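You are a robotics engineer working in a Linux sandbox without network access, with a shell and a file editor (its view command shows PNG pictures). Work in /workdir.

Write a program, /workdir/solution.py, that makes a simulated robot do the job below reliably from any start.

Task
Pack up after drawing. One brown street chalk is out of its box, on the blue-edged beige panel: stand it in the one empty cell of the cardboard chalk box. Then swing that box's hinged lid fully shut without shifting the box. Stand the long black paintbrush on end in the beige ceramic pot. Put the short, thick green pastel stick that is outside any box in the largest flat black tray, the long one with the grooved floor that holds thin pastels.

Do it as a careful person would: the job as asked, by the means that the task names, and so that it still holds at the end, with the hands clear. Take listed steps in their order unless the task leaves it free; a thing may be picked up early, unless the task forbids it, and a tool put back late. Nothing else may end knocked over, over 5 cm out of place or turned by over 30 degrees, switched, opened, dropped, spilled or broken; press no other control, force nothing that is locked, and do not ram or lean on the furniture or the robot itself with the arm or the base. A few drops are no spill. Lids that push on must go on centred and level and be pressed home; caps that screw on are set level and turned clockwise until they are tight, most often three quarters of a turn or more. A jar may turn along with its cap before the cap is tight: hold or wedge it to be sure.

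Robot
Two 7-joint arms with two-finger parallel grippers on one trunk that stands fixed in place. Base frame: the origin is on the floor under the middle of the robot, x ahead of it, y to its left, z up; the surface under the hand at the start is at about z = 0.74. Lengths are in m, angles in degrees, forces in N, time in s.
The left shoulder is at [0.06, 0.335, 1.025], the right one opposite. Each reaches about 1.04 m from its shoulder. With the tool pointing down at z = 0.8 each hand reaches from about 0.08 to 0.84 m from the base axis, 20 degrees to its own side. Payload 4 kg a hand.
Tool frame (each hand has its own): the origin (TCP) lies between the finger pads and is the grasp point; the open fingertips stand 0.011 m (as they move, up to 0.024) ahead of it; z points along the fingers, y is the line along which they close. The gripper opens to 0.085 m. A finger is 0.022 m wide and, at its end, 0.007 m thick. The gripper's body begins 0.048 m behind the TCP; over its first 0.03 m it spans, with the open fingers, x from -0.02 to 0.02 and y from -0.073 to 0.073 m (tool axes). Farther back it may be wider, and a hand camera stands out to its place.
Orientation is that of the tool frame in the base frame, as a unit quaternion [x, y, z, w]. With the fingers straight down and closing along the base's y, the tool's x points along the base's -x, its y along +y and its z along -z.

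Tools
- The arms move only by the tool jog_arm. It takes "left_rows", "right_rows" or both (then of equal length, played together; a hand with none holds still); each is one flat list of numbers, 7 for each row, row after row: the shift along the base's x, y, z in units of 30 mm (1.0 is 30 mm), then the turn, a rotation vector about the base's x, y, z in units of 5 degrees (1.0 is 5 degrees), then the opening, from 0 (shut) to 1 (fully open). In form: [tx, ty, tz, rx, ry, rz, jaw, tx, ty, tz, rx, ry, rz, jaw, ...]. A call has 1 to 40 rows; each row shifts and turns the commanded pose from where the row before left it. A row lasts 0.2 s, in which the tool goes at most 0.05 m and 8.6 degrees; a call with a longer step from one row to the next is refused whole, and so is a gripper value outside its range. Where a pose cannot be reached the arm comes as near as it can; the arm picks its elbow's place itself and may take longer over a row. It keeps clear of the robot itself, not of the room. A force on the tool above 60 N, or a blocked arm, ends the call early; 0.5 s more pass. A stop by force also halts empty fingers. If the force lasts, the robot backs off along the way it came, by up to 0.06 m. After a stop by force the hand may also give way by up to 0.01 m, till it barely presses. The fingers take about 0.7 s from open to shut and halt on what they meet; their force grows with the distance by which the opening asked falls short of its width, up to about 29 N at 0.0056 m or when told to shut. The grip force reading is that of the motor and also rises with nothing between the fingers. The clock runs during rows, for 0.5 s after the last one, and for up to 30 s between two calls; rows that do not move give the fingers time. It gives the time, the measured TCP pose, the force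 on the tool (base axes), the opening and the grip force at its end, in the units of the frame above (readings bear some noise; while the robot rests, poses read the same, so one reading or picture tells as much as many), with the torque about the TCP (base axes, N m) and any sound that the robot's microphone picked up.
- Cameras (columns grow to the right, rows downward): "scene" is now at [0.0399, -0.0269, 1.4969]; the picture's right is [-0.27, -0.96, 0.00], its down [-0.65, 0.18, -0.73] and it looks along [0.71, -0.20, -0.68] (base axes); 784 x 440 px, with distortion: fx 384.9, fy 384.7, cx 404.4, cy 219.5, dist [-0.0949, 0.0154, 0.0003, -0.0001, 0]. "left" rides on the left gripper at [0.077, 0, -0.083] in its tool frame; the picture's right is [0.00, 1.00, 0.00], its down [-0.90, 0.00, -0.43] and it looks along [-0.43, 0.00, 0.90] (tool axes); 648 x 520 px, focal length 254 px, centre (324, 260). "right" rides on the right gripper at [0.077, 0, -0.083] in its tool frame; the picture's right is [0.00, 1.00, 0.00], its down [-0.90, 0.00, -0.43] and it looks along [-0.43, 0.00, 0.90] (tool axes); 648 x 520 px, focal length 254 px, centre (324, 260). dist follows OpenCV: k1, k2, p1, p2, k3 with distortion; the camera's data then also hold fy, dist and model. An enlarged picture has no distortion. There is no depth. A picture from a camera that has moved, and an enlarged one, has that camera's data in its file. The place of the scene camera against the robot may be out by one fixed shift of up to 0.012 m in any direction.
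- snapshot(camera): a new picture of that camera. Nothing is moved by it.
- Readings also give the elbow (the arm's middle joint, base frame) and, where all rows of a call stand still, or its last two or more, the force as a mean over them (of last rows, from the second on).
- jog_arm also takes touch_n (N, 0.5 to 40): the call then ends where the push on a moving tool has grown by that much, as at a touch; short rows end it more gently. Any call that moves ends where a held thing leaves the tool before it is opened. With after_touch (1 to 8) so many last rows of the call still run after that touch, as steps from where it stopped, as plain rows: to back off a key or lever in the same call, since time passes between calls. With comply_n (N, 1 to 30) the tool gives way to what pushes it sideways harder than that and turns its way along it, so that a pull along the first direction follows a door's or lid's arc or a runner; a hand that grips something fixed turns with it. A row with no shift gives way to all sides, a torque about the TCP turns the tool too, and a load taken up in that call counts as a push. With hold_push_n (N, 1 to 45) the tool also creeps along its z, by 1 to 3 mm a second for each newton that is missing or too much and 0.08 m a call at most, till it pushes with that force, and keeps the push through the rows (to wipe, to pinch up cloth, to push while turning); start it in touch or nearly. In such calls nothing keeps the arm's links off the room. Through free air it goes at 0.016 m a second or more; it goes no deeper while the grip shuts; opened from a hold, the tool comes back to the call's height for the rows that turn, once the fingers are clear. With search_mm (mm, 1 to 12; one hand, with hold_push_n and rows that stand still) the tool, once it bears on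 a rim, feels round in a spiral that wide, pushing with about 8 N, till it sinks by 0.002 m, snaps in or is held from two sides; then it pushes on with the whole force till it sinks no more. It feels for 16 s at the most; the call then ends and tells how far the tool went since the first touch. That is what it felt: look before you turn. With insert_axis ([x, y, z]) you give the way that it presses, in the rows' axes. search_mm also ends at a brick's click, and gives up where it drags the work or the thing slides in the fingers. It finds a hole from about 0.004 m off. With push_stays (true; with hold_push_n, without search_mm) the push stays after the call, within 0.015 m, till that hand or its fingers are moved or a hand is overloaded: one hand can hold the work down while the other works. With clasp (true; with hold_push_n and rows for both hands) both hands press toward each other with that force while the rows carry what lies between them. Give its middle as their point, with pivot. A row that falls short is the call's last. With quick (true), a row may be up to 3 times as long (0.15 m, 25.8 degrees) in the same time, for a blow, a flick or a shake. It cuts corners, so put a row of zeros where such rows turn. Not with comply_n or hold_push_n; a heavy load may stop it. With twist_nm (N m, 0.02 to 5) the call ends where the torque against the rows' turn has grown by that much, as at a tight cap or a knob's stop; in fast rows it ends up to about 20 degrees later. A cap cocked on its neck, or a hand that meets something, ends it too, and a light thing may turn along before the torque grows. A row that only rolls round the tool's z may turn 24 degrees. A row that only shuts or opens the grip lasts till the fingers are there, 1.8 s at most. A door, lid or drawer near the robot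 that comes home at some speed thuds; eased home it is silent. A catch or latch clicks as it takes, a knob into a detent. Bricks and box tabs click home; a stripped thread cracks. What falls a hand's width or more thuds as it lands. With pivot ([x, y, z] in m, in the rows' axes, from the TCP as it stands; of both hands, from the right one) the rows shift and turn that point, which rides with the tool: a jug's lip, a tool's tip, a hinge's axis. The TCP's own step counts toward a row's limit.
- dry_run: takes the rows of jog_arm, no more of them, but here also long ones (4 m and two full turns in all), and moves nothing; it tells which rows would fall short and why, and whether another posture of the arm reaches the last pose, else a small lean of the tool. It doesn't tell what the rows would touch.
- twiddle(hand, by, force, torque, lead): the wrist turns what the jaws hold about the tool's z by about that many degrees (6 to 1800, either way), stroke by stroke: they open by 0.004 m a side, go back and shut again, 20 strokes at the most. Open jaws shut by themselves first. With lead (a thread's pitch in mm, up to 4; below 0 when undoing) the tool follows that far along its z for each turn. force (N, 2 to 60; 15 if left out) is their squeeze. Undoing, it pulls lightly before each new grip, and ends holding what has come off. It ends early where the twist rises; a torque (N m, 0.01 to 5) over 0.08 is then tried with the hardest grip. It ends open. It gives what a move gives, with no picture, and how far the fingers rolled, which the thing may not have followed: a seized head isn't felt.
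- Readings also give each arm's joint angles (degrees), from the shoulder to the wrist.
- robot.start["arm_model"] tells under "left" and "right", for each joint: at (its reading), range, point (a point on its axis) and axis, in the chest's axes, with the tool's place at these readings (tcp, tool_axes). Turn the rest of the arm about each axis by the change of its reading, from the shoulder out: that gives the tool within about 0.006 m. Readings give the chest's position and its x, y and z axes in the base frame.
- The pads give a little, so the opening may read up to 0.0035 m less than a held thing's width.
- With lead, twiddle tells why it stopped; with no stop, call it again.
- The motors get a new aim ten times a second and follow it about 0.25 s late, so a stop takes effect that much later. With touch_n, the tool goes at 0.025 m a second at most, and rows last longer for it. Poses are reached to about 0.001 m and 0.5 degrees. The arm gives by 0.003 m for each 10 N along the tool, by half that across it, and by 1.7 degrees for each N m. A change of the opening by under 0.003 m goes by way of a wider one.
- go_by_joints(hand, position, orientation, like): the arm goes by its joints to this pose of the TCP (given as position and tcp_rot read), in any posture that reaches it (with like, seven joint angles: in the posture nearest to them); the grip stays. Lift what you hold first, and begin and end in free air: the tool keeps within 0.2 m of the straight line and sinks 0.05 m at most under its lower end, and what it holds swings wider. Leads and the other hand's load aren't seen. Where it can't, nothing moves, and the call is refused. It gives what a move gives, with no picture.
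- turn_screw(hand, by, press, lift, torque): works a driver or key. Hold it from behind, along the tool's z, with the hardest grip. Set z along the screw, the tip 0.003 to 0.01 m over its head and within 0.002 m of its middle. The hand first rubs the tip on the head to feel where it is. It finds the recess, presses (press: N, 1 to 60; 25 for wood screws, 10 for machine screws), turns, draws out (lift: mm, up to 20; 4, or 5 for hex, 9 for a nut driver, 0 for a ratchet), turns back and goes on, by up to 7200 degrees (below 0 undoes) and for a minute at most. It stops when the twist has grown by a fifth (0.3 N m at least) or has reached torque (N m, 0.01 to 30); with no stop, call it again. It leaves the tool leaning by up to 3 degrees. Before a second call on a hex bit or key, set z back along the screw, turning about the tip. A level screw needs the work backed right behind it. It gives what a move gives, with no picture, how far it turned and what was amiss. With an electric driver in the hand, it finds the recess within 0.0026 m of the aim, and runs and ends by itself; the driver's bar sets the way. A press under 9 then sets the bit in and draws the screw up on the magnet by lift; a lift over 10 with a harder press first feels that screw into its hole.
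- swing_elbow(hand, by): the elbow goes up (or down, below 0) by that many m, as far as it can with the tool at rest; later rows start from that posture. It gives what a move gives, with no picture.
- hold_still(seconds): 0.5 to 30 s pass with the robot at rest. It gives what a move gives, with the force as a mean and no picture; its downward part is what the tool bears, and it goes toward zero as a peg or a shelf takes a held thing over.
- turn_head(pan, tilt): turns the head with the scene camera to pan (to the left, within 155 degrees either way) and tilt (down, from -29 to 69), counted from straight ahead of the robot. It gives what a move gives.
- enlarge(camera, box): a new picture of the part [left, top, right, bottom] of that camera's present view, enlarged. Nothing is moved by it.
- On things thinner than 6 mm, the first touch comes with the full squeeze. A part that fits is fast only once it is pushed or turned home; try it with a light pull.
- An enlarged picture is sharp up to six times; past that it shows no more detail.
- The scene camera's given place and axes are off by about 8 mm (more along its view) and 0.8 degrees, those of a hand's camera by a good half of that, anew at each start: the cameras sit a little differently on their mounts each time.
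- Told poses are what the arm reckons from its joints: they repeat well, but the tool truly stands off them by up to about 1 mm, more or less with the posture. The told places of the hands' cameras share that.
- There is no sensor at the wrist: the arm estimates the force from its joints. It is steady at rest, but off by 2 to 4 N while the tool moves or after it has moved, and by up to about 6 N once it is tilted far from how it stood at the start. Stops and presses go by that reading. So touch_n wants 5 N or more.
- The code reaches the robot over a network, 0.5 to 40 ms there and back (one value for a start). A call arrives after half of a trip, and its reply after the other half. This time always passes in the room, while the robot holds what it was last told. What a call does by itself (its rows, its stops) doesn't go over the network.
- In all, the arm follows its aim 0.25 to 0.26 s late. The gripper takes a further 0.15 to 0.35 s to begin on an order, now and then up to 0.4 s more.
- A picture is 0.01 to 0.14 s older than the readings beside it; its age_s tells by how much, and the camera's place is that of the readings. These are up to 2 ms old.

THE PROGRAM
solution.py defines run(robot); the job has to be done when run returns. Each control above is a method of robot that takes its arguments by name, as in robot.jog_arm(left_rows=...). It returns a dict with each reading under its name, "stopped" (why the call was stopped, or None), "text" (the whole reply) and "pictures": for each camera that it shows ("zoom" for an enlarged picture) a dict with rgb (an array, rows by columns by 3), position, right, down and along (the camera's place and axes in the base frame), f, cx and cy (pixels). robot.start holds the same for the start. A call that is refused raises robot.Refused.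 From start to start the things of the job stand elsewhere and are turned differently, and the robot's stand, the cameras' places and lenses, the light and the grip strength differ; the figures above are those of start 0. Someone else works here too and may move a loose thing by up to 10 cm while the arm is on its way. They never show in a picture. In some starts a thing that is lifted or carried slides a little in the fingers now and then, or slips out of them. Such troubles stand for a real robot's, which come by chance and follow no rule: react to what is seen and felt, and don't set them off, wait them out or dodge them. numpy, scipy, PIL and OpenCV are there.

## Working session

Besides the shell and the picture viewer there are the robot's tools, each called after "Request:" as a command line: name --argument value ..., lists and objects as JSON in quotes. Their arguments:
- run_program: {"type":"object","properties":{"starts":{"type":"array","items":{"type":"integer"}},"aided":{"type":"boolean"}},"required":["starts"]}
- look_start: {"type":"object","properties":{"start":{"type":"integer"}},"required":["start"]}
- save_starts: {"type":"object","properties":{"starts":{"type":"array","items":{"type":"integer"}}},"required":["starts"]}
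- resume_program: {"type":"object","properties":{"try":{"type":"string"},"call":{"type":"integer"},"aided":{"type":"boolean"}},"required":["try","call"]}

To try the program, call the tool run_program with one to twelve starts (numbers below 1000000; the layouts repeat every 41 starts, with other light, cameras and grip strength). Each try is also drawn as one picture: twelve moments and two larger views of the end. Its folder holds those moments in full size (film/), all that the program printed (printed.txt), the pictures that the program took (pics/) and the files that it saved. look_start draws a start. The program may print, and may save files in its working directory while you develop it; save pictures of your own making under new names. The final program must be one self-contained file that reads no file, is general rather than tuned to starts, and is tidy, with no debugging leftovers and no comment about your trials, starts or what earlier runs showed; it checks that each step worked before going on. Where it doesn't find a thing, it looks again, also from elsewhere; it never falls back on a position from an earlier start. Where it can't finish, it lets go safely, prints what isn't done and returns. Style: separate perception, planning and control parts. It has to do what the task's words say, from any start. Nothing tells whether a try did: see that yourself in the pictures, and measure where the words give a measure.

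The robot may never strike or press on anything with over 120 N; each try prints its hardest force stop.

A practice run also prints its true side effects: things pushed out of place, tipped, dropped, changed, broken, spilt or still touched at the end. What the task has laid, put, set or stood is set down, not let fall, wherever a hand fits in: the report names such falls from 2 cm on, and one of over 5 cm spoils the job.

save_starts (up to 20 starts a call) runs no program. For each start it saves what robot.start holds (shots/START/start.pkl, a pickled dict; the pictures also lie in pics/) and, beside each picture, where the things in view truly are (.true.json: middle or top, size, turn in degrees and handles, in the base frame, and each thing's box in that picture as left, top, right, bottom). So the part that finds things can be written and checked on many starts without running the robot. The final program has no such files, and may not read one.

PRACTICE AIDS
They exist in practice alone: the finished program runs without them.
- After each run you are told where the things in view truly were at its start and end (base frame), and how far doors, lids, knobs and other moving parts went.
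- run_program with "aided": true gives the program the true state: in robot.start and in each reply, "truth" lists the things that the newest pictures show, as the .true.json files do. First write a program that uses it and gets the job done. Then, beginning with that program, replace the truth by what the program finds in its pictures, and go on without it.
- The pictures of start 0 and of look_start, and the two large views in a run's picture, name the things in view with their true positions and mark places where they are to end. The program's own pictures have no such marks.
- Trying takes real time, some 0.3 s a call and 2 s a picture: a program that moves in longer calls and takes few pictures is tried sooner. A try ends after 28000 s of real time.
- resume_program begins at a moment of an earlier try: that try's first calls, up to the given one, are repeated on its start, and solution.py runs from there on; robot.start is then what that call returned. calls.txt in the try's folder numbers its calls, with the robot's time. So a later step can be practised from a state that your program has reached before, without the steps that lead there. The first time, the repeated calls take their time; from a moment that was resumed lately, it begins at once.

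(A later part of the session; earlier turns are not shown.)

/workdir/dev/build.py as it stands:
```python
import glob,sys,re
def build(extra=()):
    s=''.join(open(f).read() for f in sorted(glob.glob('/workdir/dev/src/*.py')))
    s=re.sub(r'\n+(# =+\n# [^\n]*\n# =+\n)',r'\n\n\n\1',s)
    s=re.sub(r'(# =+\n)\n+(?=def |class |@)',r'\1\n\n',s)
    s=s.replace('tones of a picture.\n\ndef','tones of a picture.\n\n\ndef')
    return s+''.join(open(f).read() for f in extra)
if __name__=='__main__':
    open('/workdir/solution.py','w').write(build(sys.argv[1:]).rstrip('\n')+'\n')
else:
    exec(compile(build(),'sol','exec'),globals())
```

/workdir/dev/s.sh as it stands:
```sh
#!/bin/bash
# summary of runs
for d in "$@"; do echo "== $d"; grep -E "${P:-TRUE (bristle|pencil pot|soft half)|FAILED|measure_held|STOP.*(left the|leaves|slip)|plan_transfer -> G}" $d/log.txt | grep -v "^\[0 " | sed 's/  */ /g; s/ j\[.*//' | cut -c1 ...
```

```bash
cd /workdir/dev; python3 build.py; cd ..; python3 -m py_compile solution.py; wc solution.py; sed -n 1,560p solution.py
```

```text
  2210  11969 103703 solution.py
"""Pack up after drawing: chalk into its box, lid shut, brush into the pot, green pastel into the tray.

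The parts of this file, in order: measures, geometry, perception (pictures to places), planning
(places to arm paths), control (paths to robot calls) and the task's steps.
Lengths are in metres and angles in degrees; places are in the robot's base frame.
"""
import itertools
from dataclasses import dataclass, replace

import cv2
import numpy as np
from scipy import ndimage
from scipy.spatial.transform import Rotation


# ======================================================================================
# Measures of the things and of the hand
# ======================================================================================

DESK_Z = 0.74
PANEL_Z = 0.749
WORK_AREA = (0.25, 1.25, -0.75, 0.60)       # x from, x to, y from, y to

CHALK_LENGTH, CHALK_RADIUS, CHALK_BEVEL = 0.0707, 0.0125, 0.0008
STICK_LENGTH, STICK_RADIUS = 0.038, 0.007
BRUSH_LENGTH, BRUSH_RADIUS = 0.22, 0.006
BRUSH_FOOT = -0.106     # where its handle is seen to end, from its middle

BOX_WIDTH, BOX_DEPTH, BOX_WALL = 0.15, 0.116, 0.002
BOX_COLUMNS, BOX_ROWS = 5, 4
CELL_PITCH, DIVIDER_THICKNESS = (0.0293, 0.0282), 0.0013
BOX_FLOOR_Z, DIVIDER_Z, CHALK_TOP_Z, BOX_RIM_Z = 0.743, 0.8029, 0.8132, 0.815
HINGE_Z, LID_LENGTH = 0.816, 0.119

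POT_RADIUS, POT_BORE = 0.0365, 0.032
POT_FLOOR_Z, POT_RIM_Z = 0.745, 0.835

BOWL_RADIUS, BOWL_RIM_Z = 0.076, 0.80
SHARPENER_RADIUS, SHARPENER_TOP_Z = 0.062, 0.862
TRAY_FLOOR_Z = 0.752

FULL_OPENING = 0.085
PAD_HALF_WIDTH, PAD_THICKNESS = 0.011, 0.007
PALM_EDGE = np.array([0.02, 0.0, -0.055])      # hides from the hand's camera what lies beyond it

UP = np.array([0.0, 0.0, 1.0])


# ======================================================================================
# Geometry
# ======================================================================================


def unit(vector):
    return np.asarray(vector, float) / np.linalg.norm(vector)


def level(heading):
    """The level unit vector that has this heading."""
    return np.array([np.cos(np.radians(heading)), np.sin(np.radians(heading)), 0.0])


def heading_of(vector):
    return np.degrees(np.arctan2(vector[1], vector[0]))


def wrapped(angle, period=360.0):
    return (angle + period / 2) % period - period / 2


def angle_between(a, b):
    return np.degrees(np.arctan2(np.linalg.norm(np.cross(a, b)), np.dot(a, b)))


def turn(vector):
    """The matrix of a rotation vector given in degrees."""
    return cv2.Rodrigues(np.radians(np.asarray(vector, float)))[0]


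def turn_vector(matrix):
    return Rotation.from_matrix(matrix).as_rotvec(degrees=True)


def swing(a, b):
    """The rotation vector of the smallest turn from direction a to direction b."""
    axis = np.cross(a, b)
    return axis / max(np.linalg.norm(axis), 1e-12) * angle_between(a, b)


def aim(heading, dip, camera_up):
    """Tool axes for fingers that point along a heading, dipped below level, and close level."""
    ahead, sin, cos = level(heading), np.sin(np.radians(dip)), np.cos(np.radians(dip))
    z = ahead * cos - UP * sin
    x = (ahead * sin + UP * cos) * (1 if camera_up else -1)
    return np.column_stack([x, np.cross(z, x), z])


def fingertip_lead(opening):
    """How far the fingertips stand ahead of the TCP."""
    return 0.024 - 0.013 * (opening / FULL_OPENING) ** 2.6


@dataclass
class Pose:
    p: np.ndarray
    R: np.ndarray

    @staticmethod
    def of(position, axes):
        """From a place and three axes that are square to each other but for rounding."""
        return Pose(np.array(position, float), Rotation.from_matrix(np.transpose(axes)).as_matrix())

    def moved(self, shift):
        return Pose(self.p + shift, self.R)

    def raised(self, height):
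        return self.moved(UP * height)

    def apply(self, points):
        return np.asarray(points) @ self.R.T + self.p

    def inverse(self):
        return Pose(-self.R.T @ self.p, self.R.T)

    def __matmul__(self, other):
        return Pose(self.apply(other.p), self.R @ other.R)

    def gap_to(self, other):
        """Distance and angle to another pose."""
        return np.linalg.norm(other.p - self.p), np.linalg.norm(turn_vector(other.R @ self.R.T))

    def is_near(self, other, distance, angle):
        return bool(np.all(np.array(self.gap_to(other)) < [distance, angle]))


@dataclass
class Rod:
    """A chalk, a pastel stick or a brush; a brush's axis points to its bristles."""
    centre: np.ndarray
    axis: np.ndarray
    length: float
    radius: float

    @staticmethod
    def between(start, end, radius):
        return Rod((start + end) / 2, unit(end - start), np.linalg.norm(end - start), radius)

    def at(self, distance):
        return self.centre + np.multiply.outer(distance, self.axis)

    def carried(self, pose):
        return replace(self, centre=pose.apply(self.centre), axis=pose.R @ self.axis)

    def towards(self, direction):
        """The same rod, its axis turned end for end if it points against the direction."""
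        return replace(self, axis=self.axis if self.axis @ direction >= 0 else -self.axis)

    @property
    def tilt(self):
        return abs(90 - angle_between(self.axis, UP))

    @property
    def foot_z(self):
        sin = abs(self.axis[2])
        return self.centre[2] - sin * self.length / 2 - np.sqrt(max(1 - sin * sin, 0)) * self.radius

    def surface(self, rings=2, spokes=48):
        side = unit(np.cross(self.axis, UP if abs(self.axis[2]) < 0.9 else level(0)))
        angles = np.linspace(0, 2 * np.pi, spokes, endpoint=False)[:, None]
        ring = self.radius * (np.cos(angles) * side + np.sin(angles) * np.cross(self.axis, side))
        middles = self.at(np.linspace(-0.5, 0.5, rings) * self.length)
        return (middles[:, None] + ring).reshape(-1, 3)


@dataclass
class Box:
    """The chalk box. Its own x runs along the hinge, its y to the hinge's side, its z is height."""
    pose: Pose
    lid_angle: float = 100.0
    empty_cell: tuple = None

    @staticmethod
    def cell_xy(column, row):
        return (column - (BOX_COLUMNS - 1) / 2) * CELL_PITCH[0], (row - (BOX_ROWS - 1) / 2) * CELL_PITCH[1]

    @staticmethod
    def cells():
        return list(itertools.product(range(BOX_COLUMNS), range(BOX_ROWS)))

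    @property
    def back(self):
        return self.pose.R[:, 1]

    @property
    def middle(self):
        return self.pose.apply([0, 0, CHALK_TOP_Z])

    def backing(self, direction):
        """The same box, turned half round if its hinge's side faces against the direction."""
        return self if self.back @ direction >= 0 else replace(self, pose=self.pose @ Pose(np.zeros(3), turn(UP * 180)))

    def cell_point(self, z):
        return self.pose.apply([*self.cell_xy(*self.empty_cell), z])

    def corners(self, margin=0.0):
        x, y = BOX_WIDTH / 2 + margin, BOX_DEPTH / 2 + margin
        return self.pose.apply([[-x, -y, BOX_RIM_Z], [x, -y, BOX_RIM_Z], [x, y, BOX_RIM_Z], [-x, y, BOX_RIM_Z]])

    def chalks(self):
        z = CHALK_TOP_Z - CHALK_LENGTH / 2
        return [Rod(self.pose.apply([*self.cell_xy(*cell), z]), UP, CHALK_LENGTH, CHALK_RADIUS)
                for cell in self.cells() if cell != self.empty_cell]

    def lid_point(self, along, radius, angle, off=0.0):
        """A point `radius` from the hinge and `off` outside the lid's face, with the lid at `angle`."""
        sin, cos = np.sin(np.radians(angle)), np.cos(np.radians(angle))
        local = np.broadcast_arrays(along, BOX_DEPTH / 2 - radius * cos + off * sin,
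                                    HINGE_Z + radius * sin + off * cos)
        return self.pose.apply(np.stack(local, -1))

    def covers(self, point, margin=0.0):
        x, y, _ = self.pose.inverse().apply(point)
        return abs(x) < BOX_WIDTH / 2 + margin and abs(y) < BOX_DEPTH / 2 + margin


@dataclass
class Grid:
    """A level grid of square cells; rows run along y and columns along x."""
    x0: float
    y0: float
    shape: tuple
    cell: float

    @staticmethod
    def over(x0, x1, y0, y1, cell):
        return Grid(x0, y0, (round((y1 - y0) / cell) + 1, round((x1 - x0) / cell) + 1), cell)

    @staticmethod
    def around(point, reach, cell):
        return Grid.over(point[0] - reach, point[0] + reach, point[1] - reach, point[1] + reach, cell)

    def point(self, column, row, z):
        return np.stack(np.broadcast_arrays(self.x0 + column * self.cell, self.y0 + row * self.cell, z), -1)

    def points(self, z):
        rows, columns = np.indices(self.shape)
        return self.point(columns, rows, z)

    def index(self, points):
        points = np.asarray(points)
        rows = np.rint((points[..., 1] - self.y0) / self.cell).astype(int)
        columns = np.rint((points[..., 0] - self.x0) / self.cell).astype(int)
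        return np.clip(rows, 0, self.shape[0] - 1), np.clip(columns, 0, self.shape[1] - 1)

    def disc(self, radius):
        size = 2 * round(radius / self.cell) + 1
        return cv2.getStructuringElement(cv2.MORPH_ELLIPSE, (size, size))


# ======================================================================================
# Perception: pictures
# ======================================================================================

# How far a camera may be from its told pose: shifts and turns in its own axes.
SCENE_CAMERA_SPREAD = [0.007, 0.007, 0.01, 0.6, 0.6, 0.6]
HAND_CAMERA_SPREAD = [0.003, 0.003, 0.005, 0.3, 0.3, 0.3]


@dataclass
class View:
    """A picture with its camera, whose x is the picture's right, y its down and z the line of sight."""
    rgb: np.ndarray
    camera: Pose
    focal: np.ndarray
    centre: np.ndarray
    radial: tuple = (0.0, 0.0)
    desk: np.ndarray = None     # the bare desk's colour in this camera

    @staticmethod
    def of(picture):
        camera = Pose.of(picture["position"], [picture["right"], picture["down"], picture["along"]])
        return View(np.asarray(picture["rgb"]), camera, np.array([picture["f"], picture.get("fy", picture["f"])]),
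                    np.array([picture["cx"], picture["cy"]]), tuple(picture.get("dist", (0.0, 0.0))[:2]))

    def nudged(self, values):
        """The view with its camera shifted by three values and turned by three more, in its own axes."""
        return replace(self, camera=self.camera @ Pose(values[:3], turn(values[3:6])))

    def project(self, points):
        """Pixel (column, row) of each point; far outside the picture for what the lens can't see."""
        local = (np.asarray(points) - self.camera.p) @ self.camera.R
        flat = local[..., :2] / np.maximum(local[..., 2:], 1e-6)
        square = np.minimum((flat ** 2).sum(-1, keepdims=True), 4.0)
        return self.centre - 0.5 + self.focal * flat * (1 + self.radial[0] * square + self.radial[1] * square ** 2)

    def shows(self, points, border=1.0):
        pixels = self.project(points)
        return ((pixels > border) & (pixels < np.array(self.rgb.shape[1::-1]) - 1 - border)).all(-1)

    def sample(self, points, image=None):
        return sample_pixels(self.rgb if image is None else image, self.project(points))

    def tones(self, colours):
        """Lightness, redness and blueness of colours, as logarithms against those of the desk."""
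        red, green, blue = np.moveaxis(np.log((colours + 3.0) / (self.desk + 3.0)), -1, 0)
        return (red + green + blue) / 3, red - green, blue - green

    def pixel_size(self, point):
        return np.linalg.norm(point - self.camera.p) / self.focal[0]

    def flat(self, grid, z):
        """The colours of the picture, laid flat on a grid at a height; black where the picture ends."""
        points = grid.points(z)
        blur = max(grid.cell / self.pixel_size(points.mean((0, 1))) / 2.5, 0.5)
        colours = self.sample(points, cv2.GaussianBlur(self.rgb.astype(np.float32), (0, 0), blur))
        return colours * self.shows(points)[..., None]

    def painted(self, grid, z, paint):
        return paint(*self.tones(self.flat(grid, z)))


def sample_pixels(image, pixels):
    """The image's values at an array of rows by columns of (column, row) places."""
    return cv2.remap(image, np.clip(pixels, -1e4, 1e4).astype(np.float32), None, cv2.INTER_LINEAR,
                     borderMode=cv2.BORDER_REPLICATE)


def desk_colour(view, points):
    """The usual colour at points that mostly lie on the bare desk; dark things in front of it are left out."""
    colours = view.sample(points[None, view.shows(points)])[0].astype(float)
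    light = colours.mean(1)
    return np.median(colours[light > 0.55 * np.percentile(light, 80)], axis=0)


# Paints: tests on the tones of a picture.


def desk_wood(light, red, blue):
    return (abs(red) < 0.07) & (abs(blue) < 0.09) & (light > -0.55) & (light < 0.3)


def plain_ground(light, red, blue):
    """The desk or the panel, also in shadow or glare."""
    return (abs(red) < 0.16) & (blue > -0.2) & (blue < 0.1 + np.maximum(light, 0) / 2) & (light > -0.8)


def chalk_brown(light, red, blue):
    return (red > 0.16) & (red < 0.8) & (blue < 0.03) & (blue > -0.9 * red - 0.04) & (light < 0.3)


def pastel_green(light, red, blue):
    return (red < -0.35) & (blue < -0.1) & (light > -1.8)


def pot_beige(light, red, blue):
    return (red > -0.07) & (red < 0.2) & (blue > -0.4) & (blue < 0.07) & (light > -1.6)


def sharpener_teal(light, red, blue):
    return (red < -0.35) & (blue > -0.03) & (blue < 0.3) & (light > -1.8)


def brush_black(light, red, blue):
    return (light < -0.4) & (blue > 0.0) & (red < 0.05)


def vivid(light, red, blue):
    return (np.hypot(red, blue) > 0.45) & (light > -1.2)


def tray_black(light, red, blue):
    return (light < -0.6) & (abs(red + 0.1) < 0.2) & (abs(blue - 0.15) < 0.25)


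# ======================================================================================
# Perception: fitting outlines to pictures
# ======================================================================================


@dataclass
class Outline:
    """Points on a model's lines, with the direction along the line and across it at each.

    Across the line the picture gets brighter ("rise"), has a thin bright line ("ridge") or just changes ("step").
    If there is a `paint`, the tones before the line have to pass that test.
    """
    points: np.ndarray
    along: np.ndarray
    across: np.ndarray
    look: str
    paint: object = None

    @staticmethod
    def of_lines(lines, look, spacing=0.003):
        """From (start, end, across) straight lines."""
        parts = []
        for start, end, across in np.array(lines, float):
            count = max(round(np.linalg.norm(end - start) / spacing), 2)
            points = start + np.outer((np.arange(count) + 0.5) / count, end - start)
            parts.append(np.broadcast_arrays(points, unit(end - start), across))
        return Outline(*np.concatenate(parts, axis=1), look)

    def carried(self, pose):
        return replace(self, points=pose.apply(self.points), along=self.along @ pose.R.T, across=self.across @ pose.R.T)


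def locate(view, outline, reach):
    """Looks up to `reach` across the outline for its lines.

    Gives the pixels found, the normals there scaled to metres a pixel, and the contrast.
    """
    pixels = view.project(outline.points)
    tangent = view.project(outline.points + 1e-4 * outline.along) - pixels
    tangent /= np.linalg.norm(tangent, axis=1, keepdims=True) + 1e-12
    normal = tangent[:, ::-1] * [1, -1]
    across = view.project(outline.points + 1e-4 * outline.across) - pixels
    normal *= np.where((across * normal).sum(1) < 0, -1, 1)[:, None]
    size = np.linalg.norm(outline.points - view.camera.p, axis=1, keepdims=True) / view.focal[0]
    span = max(reach / np.median(size), 2.0)
    offsets = np.arange(-np.ceil(span) - 5, np.ceil(span) + 5.1, 0.5)
    places = pixels[:, None] + offsets[:, None] * normal[:, None]
    colours = np.mean([sample_pixels(view.rgb, places + side * tangent[:, None]) for side in (-2, -1, 0, 1, 2)], axis=0)
    profile = np.sqrt(colours + 8.0)
    if outline.look == "ridge":
        width = max(1.2 * DIVIDER_THICKNESS / np.median(size), 2.0)
        response = -ndimage.gaussian_filter1d(profile.mean(2), width, axis=1, order=2) * width ** 2 * 2
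    else:
        slope = ndimage.gaussian_filter1d(profile, 2.0, axis=1, order=1) * 5
        response = slope.mean(2) if outline.look == "rise" else np.linalg.norm(slope, axis=2) / 3 ** 0.5
    peaks = (response == ndimage.maximum_filter1d(response, 3, axis=1)) & (abs(offsets) <= span)
    if outline.paint:
        painted = outline.paint(*view.tones(colours))
        peaks &= np.roll(painted, 5, axis=1) & np.roll(painted, 9, axis=1)
    best = np.clip(np.argmax(peaks * response * (1 - 0.5 * (offsets / span) ** 2), axis=1), 1, len(offsets) - 2)
    rows = np.arange(len(best))
    before, top, after = (response[rows, best + step] for step in (-1, 0, 1))
    shift = offsets[best] + 0.25 * (before - after) / np.minimum(before - 2 * top + after, -1e-6)
    return pixels + shift[:, None] * normal, normal * size, top * peaks[rows, best] * view.shows(outline.points, 4)


def fit_outlines(model, spreads, reaches, noise=0.0003):
    """Fits the parameters of model(parameters) -> [(view, outline, seen)] from zero, each within about its spread.

    Gives the parameters and the share of the outline that is met by a line in the picture.
    """
    spreads = np.array(spreads, float)
    scaled = np.zeros(len(spreads))
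    for reach in reaches:
        found = [(locate(view, outline, reach), seen(view, outline)) for view, outline, seen in model(scaled * spreads)]
        masks = [visible & (contrast > 0.35) for (_, _, contrast), visible in found]

        def misses(values):
            parts = zip(model(values * spreads), found, masks)
            return np.concatenate([((view.project(outline.points) - pixels) * normal).sum(1)[mask]
                                   for (view, outline, _), ((pixels, normal, _), _), mask in parts])

        scale = max(reach / 4, noise)
        for _ in range(3):
            miss = misses(scaled)
            slopes = np.column_stack([(misses(scaled + step) - miss) / 0.01 for step in 0.01 * np.eye(len(scaled))])
            for _ in range(4):
                weights = 0.15 / (scale ** 2 + miss ** 2)
                change = -np.linalg.solve(slopes.T @ (slopes * weights[:, None]) + np.eye(len(scaled)),
                                          slopes.T @ (weights * miss) + scaled)
                scaled, miss = scaled + change, miss + slopes @ change
    return scaled * spreads, (abs(miss) < 2 * noise).sum() / max(sum(visible.sum() for _, visible in found), 1)


def hidden(view, points, rods):
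    """Which points lie behind one of the rods, as the camera sees them."""
    mask = np.zeros(len(points), bool)
    for rod in rods:
        start, end = points - rod.centre, view.camera.p - rod.centre
        high, rise = start @ rod.axis, (end - start) @ rod.axis
        flat, run = start - np.outer(high, rod.axis), end - start - np.outer(rise, rod.axis)
        ends = np.array([[-0.5], [0.5]]) * rod.length
        passes = np.sort((ends - high) / np.where(abs(rise) < 1e-9, 1e-9, rise), axis=0)
        nearest = np.clip(-(flat * run).sum(1) / (run * run).sum(1), *np.clip(passes, 0, 1))
        mask |= (passes[1] > 0) & (np.linalg.norm(flat + nearest[:, None] * run, axis=1) < rod.radius + 0.001)
    return mask


def rod_outline(rod, eye, paint):
    """The silhouette of a round rod as seen from a point."""
    away = eye - rod.centre
    flat = away - rod.axis * (away @ rod.axis)
    front, side = unit(flat), unit(np.cross(rod.axis, flat))
    graze = np.arccos(min(rod.radius / np.linalg.norm(flat), 1.0))
    spine, parts = rod.at(np.linspace(-0.45, 0.45, 36) * rod.length), []
    for sign in (-1, 1):
        outward = np.cos(graze) * front + sign * np.sin(graze) * side
        parts.append(np.broadcast_arrays(spine + rod.radius * outward, rod.axis, outward))
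    for sign in (-1, 1):
        face_seen = (eye - rod.at(sign * rod.length / 2)) @ rod.axis * sign > 0
        angles = np.linspace(-1, 1, 11)[:, None] + np.pi * face_seen
        outward = np.cos(angles) * front + np.sin(angles) * side
        parts.append(np.broadcast_arrays(rod.at(sign * rod.length / 2) + rod.radius * outward,
                                         np.cross(rod.axis, outward), sign * rod.axis))
    return Outline(*np.concatenate(parts, axis=1), "step", paint)


def all_seen(view, outline):
    return view.shows(outline.points, 4)


def finger_blockers(tool, opening):
    """Rods that stand for the fingers and their links where these hide something."""
    half, lead = opening / 2, fingertip_lead(opening)
    limbs = [([0, half + 0.011, lead], [0, half + 0.011, lead - 0.04], 0.0105),
             ([0, half + 0.02, lead - 0.03], [0, 0.055, -0.08], 0.019)]
    return [Rod.between(*tool.apply(np.array([start, end]) * [1, side, 1]), radius)
            for start, end, radius in limbs for side in (1, -1)]


def fit_chalk(views, chalk, spreads, reaches):
    """Fits the chalk's place and direction to its silhouettes. Gives the chalk and how well it fits."""
    def placed(values):
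        return replace(chalk, centre=chalk.centre + values[:3], axis=turn(values[3:]) @ chalk.axis)

    def model(values):
        seen = replace(placed(values), length=CHALK_LENGTH - 2 * CHALK_BEVEL, radius=CHALK_RADIUS + 0.0001)
        return [(view, rod_outline(seen, view.camera.p, chalk_brown), all_seen) for view in views]

    values, share = fit_outlines(model, spreads, reaches)
    return placed(values), share


def finger_outline():
    """The silhouette of the wide open fingertips as the hand's camera sees them, in the tool frame."""
    x, inner, outer, tip = 0.0094, FULL_OPENING / 2, FULL_OPENING / 2 + 0.0082, fingertip_lead(FULL_OPENING)
    lines = (([x, inner, tip], [x, outer, tip], [0, 0, 1]),
             ([x - 0.001, inner, tip], [0.002 - x, inner, tip], [0, 0, 1]),
             ([-x, inner, tip - 0.003], [-x, inner, tip - 0.032], [-1, 0, 0]),
             ([x, outer, tip], [x, outer, tip - 0.009], [0, 1, 0]))
    return Outline.of_lines([np.array(line) * [1, side, 1] for side in (1, -1) for line in lines], "rise", 0.001)


def fit_camera_to_fingers(view, tool):
    """The view with the hand's camera where the wide open fingertips show it to be, and how well they fit."""
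    fingers = finger_outline().carried(tool)
    light = cv2.GaussianBlur(np.log(view.rgb.mean(2, dtype=np.float32) + 10), (0, 0), 1.2)
    ticks = np.arange(-0.0135, 0.014, 0.0015)
    shifts = np.array(list(itertools.product(ticks, repeat=3)))[:, None]
    outside, inside = (view.sample(fingers.points + side * fingers.across - shifts, light)
                       for side in (0.0015, -0.0015))
    rough = replace(view, camera=view.camera.moved(shifts[np.clip(outside - inside, -1, 1).mean(1).argmax(), 0]))
    values, share = fit_outlines(lambda values: [(rough.nudged(values), fingers, all_seen)],
                                 HAND_CAMERA_SPREAD, (0.002, 0.0015, 0.001))
    return rough.nudged(values), share


# ======================================================================================
# Perception: the chalk box
# ======================================================================================


def edge_field(image):
    """Edge strength up to 1 at each pixel, as a complex number whose angle is twice the edge's normal."""
    soft = cv2.GaussianBlur(np.sqrt(image + 8), (0, 0), 0.7)
    slope = cv2.Sobel(soft, cv2.CV_32F, 1, 0) + 1j * cv2.Sobel(soft, cv2.CV_32F, 0, 1)
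```

```bash
cd /workdir; sed -n 560,1080p solution.py
```

```text
    slope = cv2.Sobel(soft, cv2.CV_32F, 1, 0) + 1j * cv2.Sobel(soft, cv2.CV_32F, 0, 1)
    field = (slope ** 2).mean(2)
    return field / (abs(field) + 4.0)


def ring_response(field, radius, square_heading=None):
    """How well the edges round each pixel form a circle of this radius in pixels; 1 at best.

    With a square's heading, only those arcs count that such a square's sides can't be taken for.
    """
    ticks = np.arange(-int(radius) - 3, int(radius) + 4)
    offset = ticks + 1j * ticks[:, None]
    weight = np.exp(-(abs(offset) - radius) ** 2 / 1.5)
    if square_heading is not None:
        weight *= np.sin(2 * (np.angle(offset) - np.radians(square_heading))) ** 4
    kernel = weight / weight.sum() * np.exp(2j * np.angle(offset))
    return sum(cv2.filter2D(np.float32(part(field)), -1, np.float32(part(kernel))) for part in (np.real, np.imag))


def find_open_box(view, grid):
    """The box whose cells best cover round chalk tops, or None. Its hinge is taken to face away from the robot."""
    discs = np.clip(ring_response(edge_field(view.flat(grid, CHALK_TOP_Z)), CHALK_RADIUS / grid.cell), 0, 0.45)
    discs = cv2.GaussianBlur(cv2.dilate(discs, grid.disc(0.002)), (0, 0), 0.001 / grid.cell)
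    pad = int(BOX_WIDTH / grid.cell)
    padded = np.pad(discs, pad)
    cells = np.array([[*Box.cell_xy(*cell), 0] for cell in Box.cells()])
    best = (0.0, None)
    for heading in np.arange(0, 180, 2.0):
        R = turn(UP * heading)
        offsets = pad + np.rint(cells @ R.T / grid.cell).astype(int)
        score = sum(padded[row:, column:][:grid.shape[0], :grid.shape[1]] for column, row, _ in offsets) / len(cells)
        row, column = np.unravel_index(score.argmax(), score.shape)
        if score[row, column] > best[0]:
            best = score[row, column], Pose(grid.point(column, row, 0.0), R)
    score, pose = best
    if score < 0.2:
        return None
    return Box(pose).backing(pose.p)


def box_outlines():
    """The inner edge of the box's rim, and the top of its dividers."""
    x, y = BOX_WIDTH / 2 - BOX_WALL, BOX_DEPTH / 2 - BOX_WALL
    rim = [line for side in (-1, 1) for line in (
        ([-x, side * y, BOX_RIM_Z], [x, side * y, BOX_RIM_Z], [0, side, 0]),
        ([side * x, -y, BOX_RIM_Z], [side * x, y, BOX_RIM_Z], [side, 0, 0]))]
    xs, ys = Box.cell_xy(np.arange(1, BOX_COLUMNS) - 0.5, np.arange(1, BOX_ROWS) - 0.5)
    dividers = ([([at, -y, DIVIDER_Z], [at, y, DIVIDER_Z], [1, 0, 0]) for at in xs]
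                + [([-x, at, DIVIDER_Z], [x, at, DIVIDER_Z], [0, 1, 0]) for at in ys])
    return Outline.of_lines(rim, "rise"), Outline.of_lines(dividers, "ridge", 0.002)


def seen_over_rim(view, box, points):
    rays = view.camera.p - points
    at_rim = box.pose.inverse().apply(points + rays * (BOX_RIM_Z - points[:, 2:]) / rays[:, 2:])
    return (abs(at_rim[:, :2]) < np.array([BOX_WIDTH, BOX_DEPTH]) / 2 - BOX_WALL - 0.002).all(1) & view.shows(points, 4)


def fit_box(view, box, camera_spread, box_spread=(0.02, 0.02, 5.0), blockers=()):
    """Fits both the camera and the box to the rim and the dividers. Gives the view, the box and how well they fit."""
    rim, dividers = box_outlines()

    def placed(values):
        return view.nudged(values), replace(box, pose=box.pose @ Pose(np.r_[values[6:8], 0], turn(UP * values[8])))

    def model(values):
        moved, shifted = placed(values)
        return [(moved, rim.carried(shifted.pose),
                 lambda _, line: moved.shows(line.points, 4) & ~hidden(moved, line.points, blockers)),
                (moved, dividers.carried(shifted.pose),
                 lambda _, line: seen_over_rim(moved, shifted, line.points)
                 & ~hidden(moved, line.points, [*blockers, *shifted.chalks()]))]

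    values, share = fit_outlines(model, [*camera_spread, *box_spread], (0.005, 0.003, 0.002, 0.0012, 0.001))
    return *placed(values), share


def measure_box(view, box, camera_spread, blockers=()):
    """Fits the box from where it was, or else from where its chalks show. Gives (view, box), or None."""
    fit = fit_box(view, box, camera_spread, blockers=blockers)
    rough = find_open_box(view, Grid.around(box.middle, 0.18, 0.0012)) if fit[2] < 0.8 else None
    if rough:
        second = fit_box(view, replace(box, pose=rough.backing(box.back).pose), camera_spread, blockers=blockers)
        fit = max(fit, second, key=lambda item: item[2])
    return fit[:2] if fit[2] > 0.6 else None


def empty_cells(views, box):
    """The cells of the box in which the views show no round top of a chalk."""
    grid = Grid.around(box.middle, 0.11, 0.0008)
    radius = (CHALK_RADIUS - CHALK_BEVEL / 2) / grid.cell
    fields = (edge_field(3 * view.flat(grid, CHALK_TOP_Z)) for view in views)
    rings = np.mean([cv2.dilate(ring_response(field, radius, heading_of(box.back)), grid.disc(0.002))
                     for field in fields], axis=0)
    return [cell for cell in Box.cells() if rings[grid.index(box.pose.apply([*Box.cell_xy(*cell), 0]))] < 0.28]


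def measure_lid(view, box, angles):
    """The one of these angles at which the lid's three free edges best meet edges in the picture, and how well."""
    field, blur = edge_field(view.rgb.astype(np.float32)), 0.001 / view.pixel_size(box.middle)
    field = cv2.GaussianBlur(np.dstack([field.real, field.imag]).astype(np.float32), (0, 0), blur)
    steps, half, length = np.linspace(0.1, 0.9, 30), BOX_WIDTH / 2 - 0.001, LID_LENGTH - 0.001
    score = 0.0
    for along, radius in ((-half, steps * length), (half, steps * length), ((2 * steps - 1) * half, length)):
        pixels = view.project(box.lid_point(along, radius, angles[:, None], 0.001))
        direction = np.exp(2j * np.angle((pixels[:, -1] - pixels[:, 0]) @ [1, 1j]))
        score = score - np.real(sample_pixels(field, pixels).mean(1) @ [1, 1j] / direction) / 3
    return float(angles[score.argmax()]), float(score.max())


# ======================================================================================
# Perception: things that lie flat
# ======================================================================================


def peaks(score, grid, spacing, least):
    """The (row, column) of the score's highest peaks above `least`, best first and `spacing` apart."""
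    score = score.astype(np.float32)
    while score.max() > least:
        row, column = np.unravel_index(score.argmax(), score.shape)
        yield row, column
        cv2.circle(score, (int(column), int(row)), round(spacing / grid.cell), float(least), -1)


def match_stencil(layers, grid, headings):
    """How well a stencil fits at each cell of the grid, and at which of the headings.

    Each layer is a flat image with its strips (weight, start, end, inner, outer): a strip runs from start to end
    along the stencil, from inner to outer on both sides of it, and adds the image's mean there times its weight.
    The layers' scores are multiplied, so all of them have to fit.
    """
    reach = max(np.hypot(max(-start, end), outer) for _, strips in layers for _, start, end, _, outer in strips)
    ticks = np.arange(-int(reach / grid.cell) - 1, int(reach / grid.cell) + 2) * grid.cell

    def within(values, low, high):
        return np.clip(np.minimum(values - low, high - values) / grid.cell + 0.5, 0, 1)

    best, best_heading = np.full(grid.shape, -np.inf), np.zeros(grid.shape)
    for heading in headings:
        cos, sin, _ = level(heading)
        along, across = cos * ticks + sin * ticks[:, None], abs(cos * ticks[:, None] - sin * ticks)
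        score = 1.0
        for image, strips in layers:
            shapes = [(weight, within(along, start, end) * within(across, inner or -1.0, outer))
                      for weight, start, end, inner, outer in strips]
            kernel = sum(weight * shape / shape.sum() for weight, shape in shapes).astype(np.float32)
            response = cv2.filter2D(image.astype(np.float32), -1, kernel, borderType=cv2.BORDER_CONSTANT)
            score = score * np.maximum(response, 0)
        best_heading[score > best] = heading
        best = np.maximum(best, score)
    return best, best_heading


def patch_layers(body, clear, length, width, gap):
    """A stencil for a patch of `body` that has `clear` beside it and beyond its ends."""
    end, side, border = length / 2, width / 2, gap + 0.007
    return [(body, [(1.0, -end, end, 0, side)]),
            (clear, [(1.0, -end, end, side + gap, side + border)]),
            (clear, [(0.5, end + gap, end + border, 0, side), (0.5, -end - border, -end - gap, 0, side)])]


def chalk_layers(view, grid, floor):
    tones = view.tones(view.flat(grid, floor + CHALK_RADIUS))
    brown = chalk_brown(*tones)
    return patch_layers(brown, ~brown * (0.6 + 0.4 * plain_ground(*tones)), CHALK_LENGTH, 2 * CHALK_RADIUS, 0.003)


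def stick_layers(view, grid, floor):
    """Where the stick's outline at its top overlaps that at its foot, there is its footprint."""
    green = np.logical_and(*(view.painted(grid, floor + share * STICK_RADIUS, pastel_green) for share in (0.2, 1.8)))
    return patch_layers(green, ~green, STICK_LENGTH, 2 * STICK_RADIUS, 0.001)


def brush_layers(view, grid, floor):
    """The handle is a thin dark line on plain ground, with tan bristles a little beyond its thick end."""
    colours = view.flat(grid, floor + BRUSH_RADIUS - 0.001)
    light, red, blue = view.tones(colours)
    ground = view.tones(cv2.morphologyEx(colours, cv2.MORPH_CLOSE, grid.disc(0.011)))
    tan = np.clip((red - blue) / 0.6, 0, 1)
    dark = np.clip((ground[0] - light) / 0.5, 0, 1) * plain_ground(*ground) * (1 - tan)
    thin_end = [(1.0, -0.108, -0.03, 0, 0.002), (-1.0, -0.108, -0.03, 0.009, 0.015), (-0.3, -0.125, -0.11, 0, 0.002)]
    thick_part = [(1.0, -0.03, 0.05, 0, 0.004), (-1.0, -0.03, 0.05, 0.012, 0.018)]
    bristles = [(1.0, 0.081, 0.106, 0, 0.002), (-0.4, 0.081, 0.106, 0.006, 0.01), (-0.6, 0.055, 0.079, 0, 0.002)]
    return [(dark, thin_end), (dark, thick_part), (tan, bristles)]


@dataclass
class Kind:
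    """A kind of rod, and how it looks when it lies flat."""
    name: str
    length: float
    radius: float
    layers: object
    least_score: float

    @property
    def heading_step(self):
        return min(np.degrees(0.012 / self.length), 10)

    def lying(self, place, heading, floor):
        return Rod(np.r_[place[:2], floor + self.radius], level(heading), self.length, self.radius)


CHALK = Kind("chalk", CHALK_LENGTH, CHALK_RADIUS, chalk_layers, 0.4)
BRUSH = Kind("brush", BRUSH_LENGTH, BRUSH_RADIUS, brush_layers, 0.2)
STICK = Kind("stick", STICK_LENGTH, STICK_RADIUS, stick_layers, 0.4)


def lying_candidates(view, kind, grid, floor, allowed=True):
    """Rough guesses at a rod of this kind that lies on allowed cells of the grid, the likeliest first."""
    score, headings = match_stencil(kind.layers(view, grid, floor)[:2], grid, np.arange(0, 180, kind.heading_step))
    return [kind.lying(grid.point(column, row, floor), headings[row, column], floor)
            for row, column in itertools.islice(peaks(score * allowed, grid, kind.length / 2, kind.least_score / 2), 4)]


def measure_lying(view, kind, guess, within=np.inf):
    """The rod near a rough guess, or None if the picture shows no such thing there."""
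    floor = guess.foot_z
    grid = Grid.around(guess.centre, 0.8 * kind.length + 0.02, 0.0004 + kind.length / 300)
    headings = heading_of(guess.axis) + np.linspace(-1, 1, 11) * kind.heading_step
    if kind is BRUSH:
        headings = np.r_[headings, headings + 180]
    score, headings = match_stencil(kind.layers(view, grid, floor), grid, headings)
    near = np.linalg.norm(grid.points(guess.centre[2]) - guess.centre, axis=-1) < within
    for row, column in peaks(score * near, grid, kind.length, kind.least_score):
        return kind.lying(grid.point(column, row, floor), headings[row, column], floor)
    return None


def brush_end_shows(view, brush):
    """Whether the handle or the bristles are seen where they should be; the hand may hide the rest."""
    ends = (replace(BRUSH, layers=lambda *place, end=end: [brush_layers(*place)[end]], least_score=0.35)
            for end in (0, -1))
    return any(measure_lying(view, end, brush, 0.012) for end in ends)


def measure_held_brush(view, tool, held):
    """The brush in the tool's frame, turned between the pads as its tapered end shows; None if that isn't seen.

    The right turn has upright edges along both sides of the handle, and none near its line past the end.
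    """
    millimetre = 0.001 / view.pixel_size(tool.apply(held.at(BRUSH_FOOT)))
    image = np.sqrt(view.rgb + np.float32(8))
    sharp, soft = (cv2.GaussianBlur(image, (0, 0), blur * millimetre) for blur in (0.3, 1.2))
    across, down = ((np.gradient(sharp - soft, axis=axis) ** 2).mean(2) * millimetre ** 2 for axis in (1, 0))
    upright = across / (across + 2 * down + 0.2 ** 2)
    nearby = cv2.blur(upright, (round(7 * millimetre), 1))
    pivot = held.at(-held.centre[0] / held.axis[0])
    turns = [turn([0, pitch, yaw]) for pitch in np.arange(-30, 30, 0.4) for yaw in np.arange(-2, 2, 0.1)]
    palm_row = view.project(tool.apply(PALM_EDGE))[1]

    def mean_along(image, start, end, side):
        stations = np.arange(start, end, 0.002)
        line = held.at(BRUSH_FOOT + stations) + np.outer(side * (0.0011 + 0.037 * stations), [0, 1, 0])
        pixels = view.project(tool.apply((line - pivot) @ np.transpose(turns, (0, 2, 1)) + pivot))
        return np.where(pixels[..., 1] < palm_row, sample_pixels(image, pixels), 0.25).mean(1)

    ending = mean_along(nearby, 0, 0.016, 0) - mean_along(nearby, -0.016, -0.001, 0)
    sides = (mean_along(upright, 0, 0.06, 1) + mean_along(upright, 0, 0.06, -1)) / 2
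    R = turns[(ending + sides).argmax()]
    return held.carried(Pose(pivot - R @ pivot, R)) if (ending + sides).max() > 1.0 else None


def measure_chalk(view, guess):
    """Fits the lying chalk's silhouette from close by; its size in the picture tells what it lies on."""
    seen, share = fit_chalk([view], guess, [0.01] * 3 + [0.01, 0.01, 6], (0.005, 0.003, 0.002, 0.0012, 0.001))
    if share < 0.5:
        return None
    return CHALK.lying(seen.centre, heading_of(seen.axis), min((DESK_Z, PANEL_Z), key=lambda z: abs(seen.foot_z - z)))


# ======================================================================================
# Perception: the desk and what stands on it
# ======================================================================================

DESK_GRID = Grid.over(*WORK_AREA, 0.002)


def largest_blob(mask):
    labels, _ = ndimage.label(mask)
    return labels == 1 + np.bincount(labels.ravel(), minlength=2)[1:].argmax()


def convex_cover(mask):
    cover = np.zeros(mask.shape, np.uint8)
    if mask.any():
        cv2.fillConvexPoly(cover, cv2.convexHull(cv2.findNonZero(mask.astype(np.uint8))), 1)
    return cover > 0


def room_in(mask, grid):
    """How far each cell of a mask is from the nearest cell outside it."""
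    return ndimage.distance_transform_edt(np.pad(mask, 1))[1:-1, 1:-1] * grid.cell


def share_around(mask, grid, reach):
    return cv2.GaussianBlur(mask.astype(np.float32), (0, 0), reach / grid.cell)


def bare_desk(view):
    """The cells of the desk grid where the wood is seen, or only a stain on it."""
    wood = cv2.medianBlur(view.painted(DESK_GRID, DESK_Z, desk_wood).astype(np.uint8), 5) > 0
    labels, _ = ndimage.label(~wood)
    stain = np.bincount(labels.ravel())[labels] * DESK_GRID.cell ** 2 < 0.015 ** 2
    return (wood | stain) & convex_cover(largest_blob(wood))


def open_ground(view):
    """The cells of the desk grid round which most of what is seen is the bare desk or the panel."""
    plain = view.painted(DESK_GRID, DESK_Z, plain_ground) & convex_cover(bare_desk(view))
    return share_around(plain, DESK_GRID, 0.02) > 0.4


def floor_under(view, point):
    """The desk's height if there is wood round the point, else the panel's."""
    return DESK_Z if view.painted(Grid.around(point, 0.045, 0.002), DESK_Z, desk_wood).mean() > 0.4 else PANEL_Z


def beside_box(view, box, grid, z):
    """The cells of the grid that the box and its lid don't hide."""
    if box is None:
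        return np.ones(grid.shape, bool)
    corners = box.corners(0.004)
    lid = box.lid_point(np.array([-0.52, 0.52]) * BOX_WIDTH, LID_LENGTH, box.lid_angle)
    outline = view.project(np.vstack([corners, corners - UP * (BOX_RIM_Z - DESK_Z), lid]))
    free = np.ones(view.rgb.shape[:2], np.uint8)
    cv2.fillConvexPoly(free, cv2.convexHull(np.rint(np.clip(outline, -3000, 3000)).astype(np.int32)), 0)
    return view.sample(grid.points(z), free) > 0


def find_pot(view, grid):
    """The middle of the pot's rim: two rings, one in the other, round a beige inside. None if it isn't seen."""
    colours = view.flat(grid, POT_RIM_Z)
    field = edge_field(colours)
    disc = grid.disc(POT_BORE - 0.004).astype(np.float32)
    beige = cv2.filter2D(pot_beige(*view.tones(colours)).astype(np.float32), -1, disc / disc.sum())
    rings = (ring_response(field, POT_RADIUS / grid.cell) + ring_response(field, POT_BORE / grid.cell)) / 2
    return best_place(rings * np.minimum(2 * beige, 1), grid, POT_RIM_Z, 0.48)


def best_place(score, grid, z, least):
    return next((grid.point(column, row, z) for row, column in peaks(score, grid, grid.cell, least)), None)


def black_in_pot(view, pot):
    """The share of the pot's mouth that something black covers."""
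    grid = Grid.around(pot, POT_BORE, 0.0005)
    mouth = np.linalg.norm(grid.points(pot[2]) - pot, axis=-1) < POT_BORE - 0.005
    return float(cv2.medianBlur(view.painted(grid, POT_RIM_Z, brush_black).astype(np.uint8), 5)[mouth].mean())


def find_bowl(view):
    """The middle of the water bowl's rim, or None."""
    rings = ring_response(edge_field(view.flat(DESK_GRID, BOWL_RIM_Z)), BOWL_RADIUS / DESK_GRID.cell)
    return best_place(rings, DESK_GRID, BOWL_RIM_Z, 0.58)


def find_sharpener(view):
    """The middle of the sharpener, or None. Where its outlines at its foot and at its top overlap, there it stands."""
    outlines = (view.painted(DESK_GRID, z, sharpener_teal) for z in (DESK_Z + 0.01, SHARPENER_TOP_Z - 0.007))
    masks = [cv2.morphologyEx(mask.astype(np.uint8), cv2.MORPH_OPEN, DESK_GRID.disc(0.002)) for mask in outlines]
    footprint = np.logical_and(*(convex_cover(largest_blob(mask)) for mask in masks))
    if footprint.sum() * DESK_GRID.cell ** 2 < 0.025 ** 2:
        return None
    return DESK_GRID.points(SHARPENER_TOP_Z)[footprint].mean(0)


def tray_candidates(view):
    """Places that are mostly black with some vivid colour among it, the likeliest first."""
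    black, coloured = (share_around(view.painted(DESK_GRID, TRAY_FLOOR_Z, paint), DESK_GRID, 0.035)
                       for paint in (tray_black, vivid))
    return [DESK_GRID.point(column, row, TRAY_FLOOR_Z)
            for row, column in peaks(black * np.minimum(coloured / 0.05, 1), DESK_GRID, 0.15, 0.45)]


@dataclass
class TraySpot:
    """An empty part of the tray's grooved floor."""
    middle: np.ndarray
    room: float
    groove_heading: float


def find_tray_spot(view, near):
    """The roomiest place near a point where a black floor shows close parallel grooves with nothing in them."""
    grid = Grid.around(near, 0.14, 0.001)
    light, red, blue = view.tones(view.flat(grid, TRAY_FLOOR_Z))
    black = cv2.medianBlur(tray_black(light, red, blue).astype(np.uint8), 5) > 0
    fine = cv2.GaussianBlur(light, (0, 0), 0.0007 / grid.cell) - cv2.GaussianBlur(light, (0, 0), 0.003 / grid.cell)
    field = (np.gradient(fine, axis=1) + 1j * np.gradient(fine, axis=0)) ** 2
    field *= black / (abs(field) + 1e-4)
    grain = np.angle(field.sum())
    parallel = share_around(np.real(field * np.exp(-1j * grain)), grid, 0.004)
    room = room_in(black & (parallel > 0.5), grid)
    row, column = np.unravel_index(share_around(room, grid, 0.005).argmax(), grid.shape)
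    return TraySpot(grid.point(column, row, TRAY_FLOOR_Z), room[row, column], np.degrees(grain) / 2 + 90)


@dataclass
class Scene:
    """What has been seen of the desk so far."""
    clutter: np.ndarray = None      # the cells of the desk grid that aren't seen to be bare
    box: Box = None
    pot: np.ndarray = None
    bowl: np.ndarray = None
    sharpener: np.ndarray = None
    tray_spot: TraySpot = None
    brush_top: np.ndarray = None    # the middle of what stands out of the pot

    def columns(self):
        """Upright things as (place, radius, top)."""
        known = [(self.pot, POT_RADIUS, POT_RIM_Z), (self.bowl, BOWL_RADIUS, BOWL_RIM_Z + 0.002),
                 (self.sharpener, SHARPENER_RADIUS + 0.008, SHARPENER_TOP_Z), (self.brush_top, 0.05, POT_FLOOR_Z + 0.2)]
        return [column for column in known if column[0] is not None]

    def spots_to_shun(self):
        """Where a thing that slips from the fingers would be lost, as (place, radius)."""
        return [] if self.bowl is None else [(self.bowl, BOWL_RADIUS + 0.004)]

    def clutter_under(self, points, rod):
        """The share of the points that stand over something other than the bare desk and the rod on it."""
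        if not len(points) or rod.foot_z > DESK_Z + 0.004:
            return 0.0
        along = np.clip((points - rod.centre) @ rod.axis, -rod.length / 2, rod.length / 2)
        apart = np.linalg.norm((points - rod.at(along))[:, :2], axis=1) > rod.radius + 0.012
        return float((self.clutter[DESK_GRID.index(points)] & apart).mean())


# ======================================================================================
# Planning: the arm
# ======================================================================================

MAX_REACH = 0.729       # shoulder to wrist, with the elbow still a little bent
EASY_REACH = 0.70
ENTRY_Z = 1.05          # the hand changes posture only at this height, above all things
ELBOW_ROOM = 0.50       # the elbows keep this near to the robot's middle, since the room beside it isn't seen

# Signs and offsets of the joint angles that keep the tool in place: shoulder and wrist can each be flipped.
TWINS = [([1, shoulder, 1, 1, 1, wrist, 1], 90 * np.array([1 - shoulder, 0, 1 - shoulder, 0, 1 - wrist, 0, 1 - wrist]))
         for shoulder in (1, -1) for wrist in (1, -1)]


class Chain:
    """Kinematics of one arm. Like the real arm, it follows a path with the least joint motion."""

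    def __init__(self, model, chest):
        self.zero = np.array(model["at"], float)
        self.limits = np.array(model["range"], float)
        self.axes = np.array([unit(chest.R @ axis) for axis in model["axis"]])
        self.anchors = chest.apply(model["point"])
        self.tool = chest @ Pose.of(model["tcp"], model["tool_axes"])
        self.shoulder = self.anchors[1]
        self.hand_length = np.linalg.norm(self.tool.p - self.anchors[5])

    def frames(self, joints):
        """The tool's pose, and a point on each joint with its axis."""
        R, t, points, axes = np.eye(3), np.zeros(3), [], []
        for axis, anchor, angle in zip(self.axes, self.anchors, joints - self.zero):
            points.append(R @ anchor + t)
            axes.append(R @ axis)
            R = R @ turn(axis * angle)
            t = points[-1] - R @ anchor
        return Pose(t, R) @ self.tool, np.array(points), np.array(axes)

    def jacobian(self, tool, points, axes):
        return np.vstack([np.cross(axes, tool.p - points).T, axes.T * self.hand_length])

    def solve(self, joints, pose, rounds=6):
        """The nearest joint angles that give a pose, with the joints' points; None if it isn't reached."""
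        for _ in range(rounds):
            tool, points, axes = self.frames(joints)
            error = np.r_[pose.p - tool.p, self.hand_length * cv2.Rodrigues(pose.R @ tool.R.T)[0].ravel()]
            if np.linalg.norm(error) < 7e-4:
                return joints, points
            J = self.jacobian(tool, points, axes)
            change = np.degrees(J.T @ np.linalg.solve(J @ J.T + 2e-5 * np.eye(6), error))
            joints = joints + change * min(1.0, 25 / np.abs(change).max())
        return None

    def margin(self, joints):
        return min((joints - self.limits[:, 0]).min(), (self.limits[:, 1] - joints).min())

    def reach(self, pose):
        return np.linalg.norm(pose.p - self.hand_length * pose.R[:, 2] - self.shoulder)

    def drawn_in(self, pose, reach=EASY_REACH):
        """The pose, shifted level towards the shoulder until it is within reach."""
        inward = unit((self.shoulder - pose.p + self.hand_length * pose.R[:, 2]) * [1, 1, 0])
        for _ in range(100):
            if self.reach(pose) <= reach:
                break
            pose = pose.moved(0.004 * inward)
        return pose

    def strain(self, joints, points):
        """How awkward a posture is: a low elbow, a joint near its limit, a straight wrist."""
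        shoulder, elbow, wrist = points[1], points[3], points[5]
        line = unit(wrist - shoulder)
        swivel = angle_between(elbow - shoulder - line * ((elbow - shoulder) @ line), UP - line * line[2])
        rolls = np.abs(joints[[0, 2, 4, 6]]).max()
        return ((swivel / 60) ** 2 + (max(rolls - 135, 0) / 30) ** 2 + (max(abs(joints[5]) - 100, 0) / 15) ** 2
                + (max(30 - abs(joints[5]), 0) / 20) ** 2 + 0.15 * (joints[5] < 0) + (joints[0] / 300) ** 2)

    def postures(self, pose):
        """Joint angles that give a pose, from all round the elbow's circle, easiest first."""
        joints = self.zero
        for step in between(self.tool, pose):
            joints = (self.solve(joints, step) or (joints,))[0]
        start = self.solve(joints, pose, 30)
        if start is None:
            return []
        circle = [start]
        for sense in (1, -1):
            joints, along = start[0], None
            for _ in range(14):
                idle = np.linalg.svd(self.jacobian(*self.frames(joints)))[2][-1]
                along = idle * (sense if along is None else np.sign(idle @ along))
                step = self.solve(joints + 18 * along, pose)
                if step is None:
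                    break
                joints = step[0]
```

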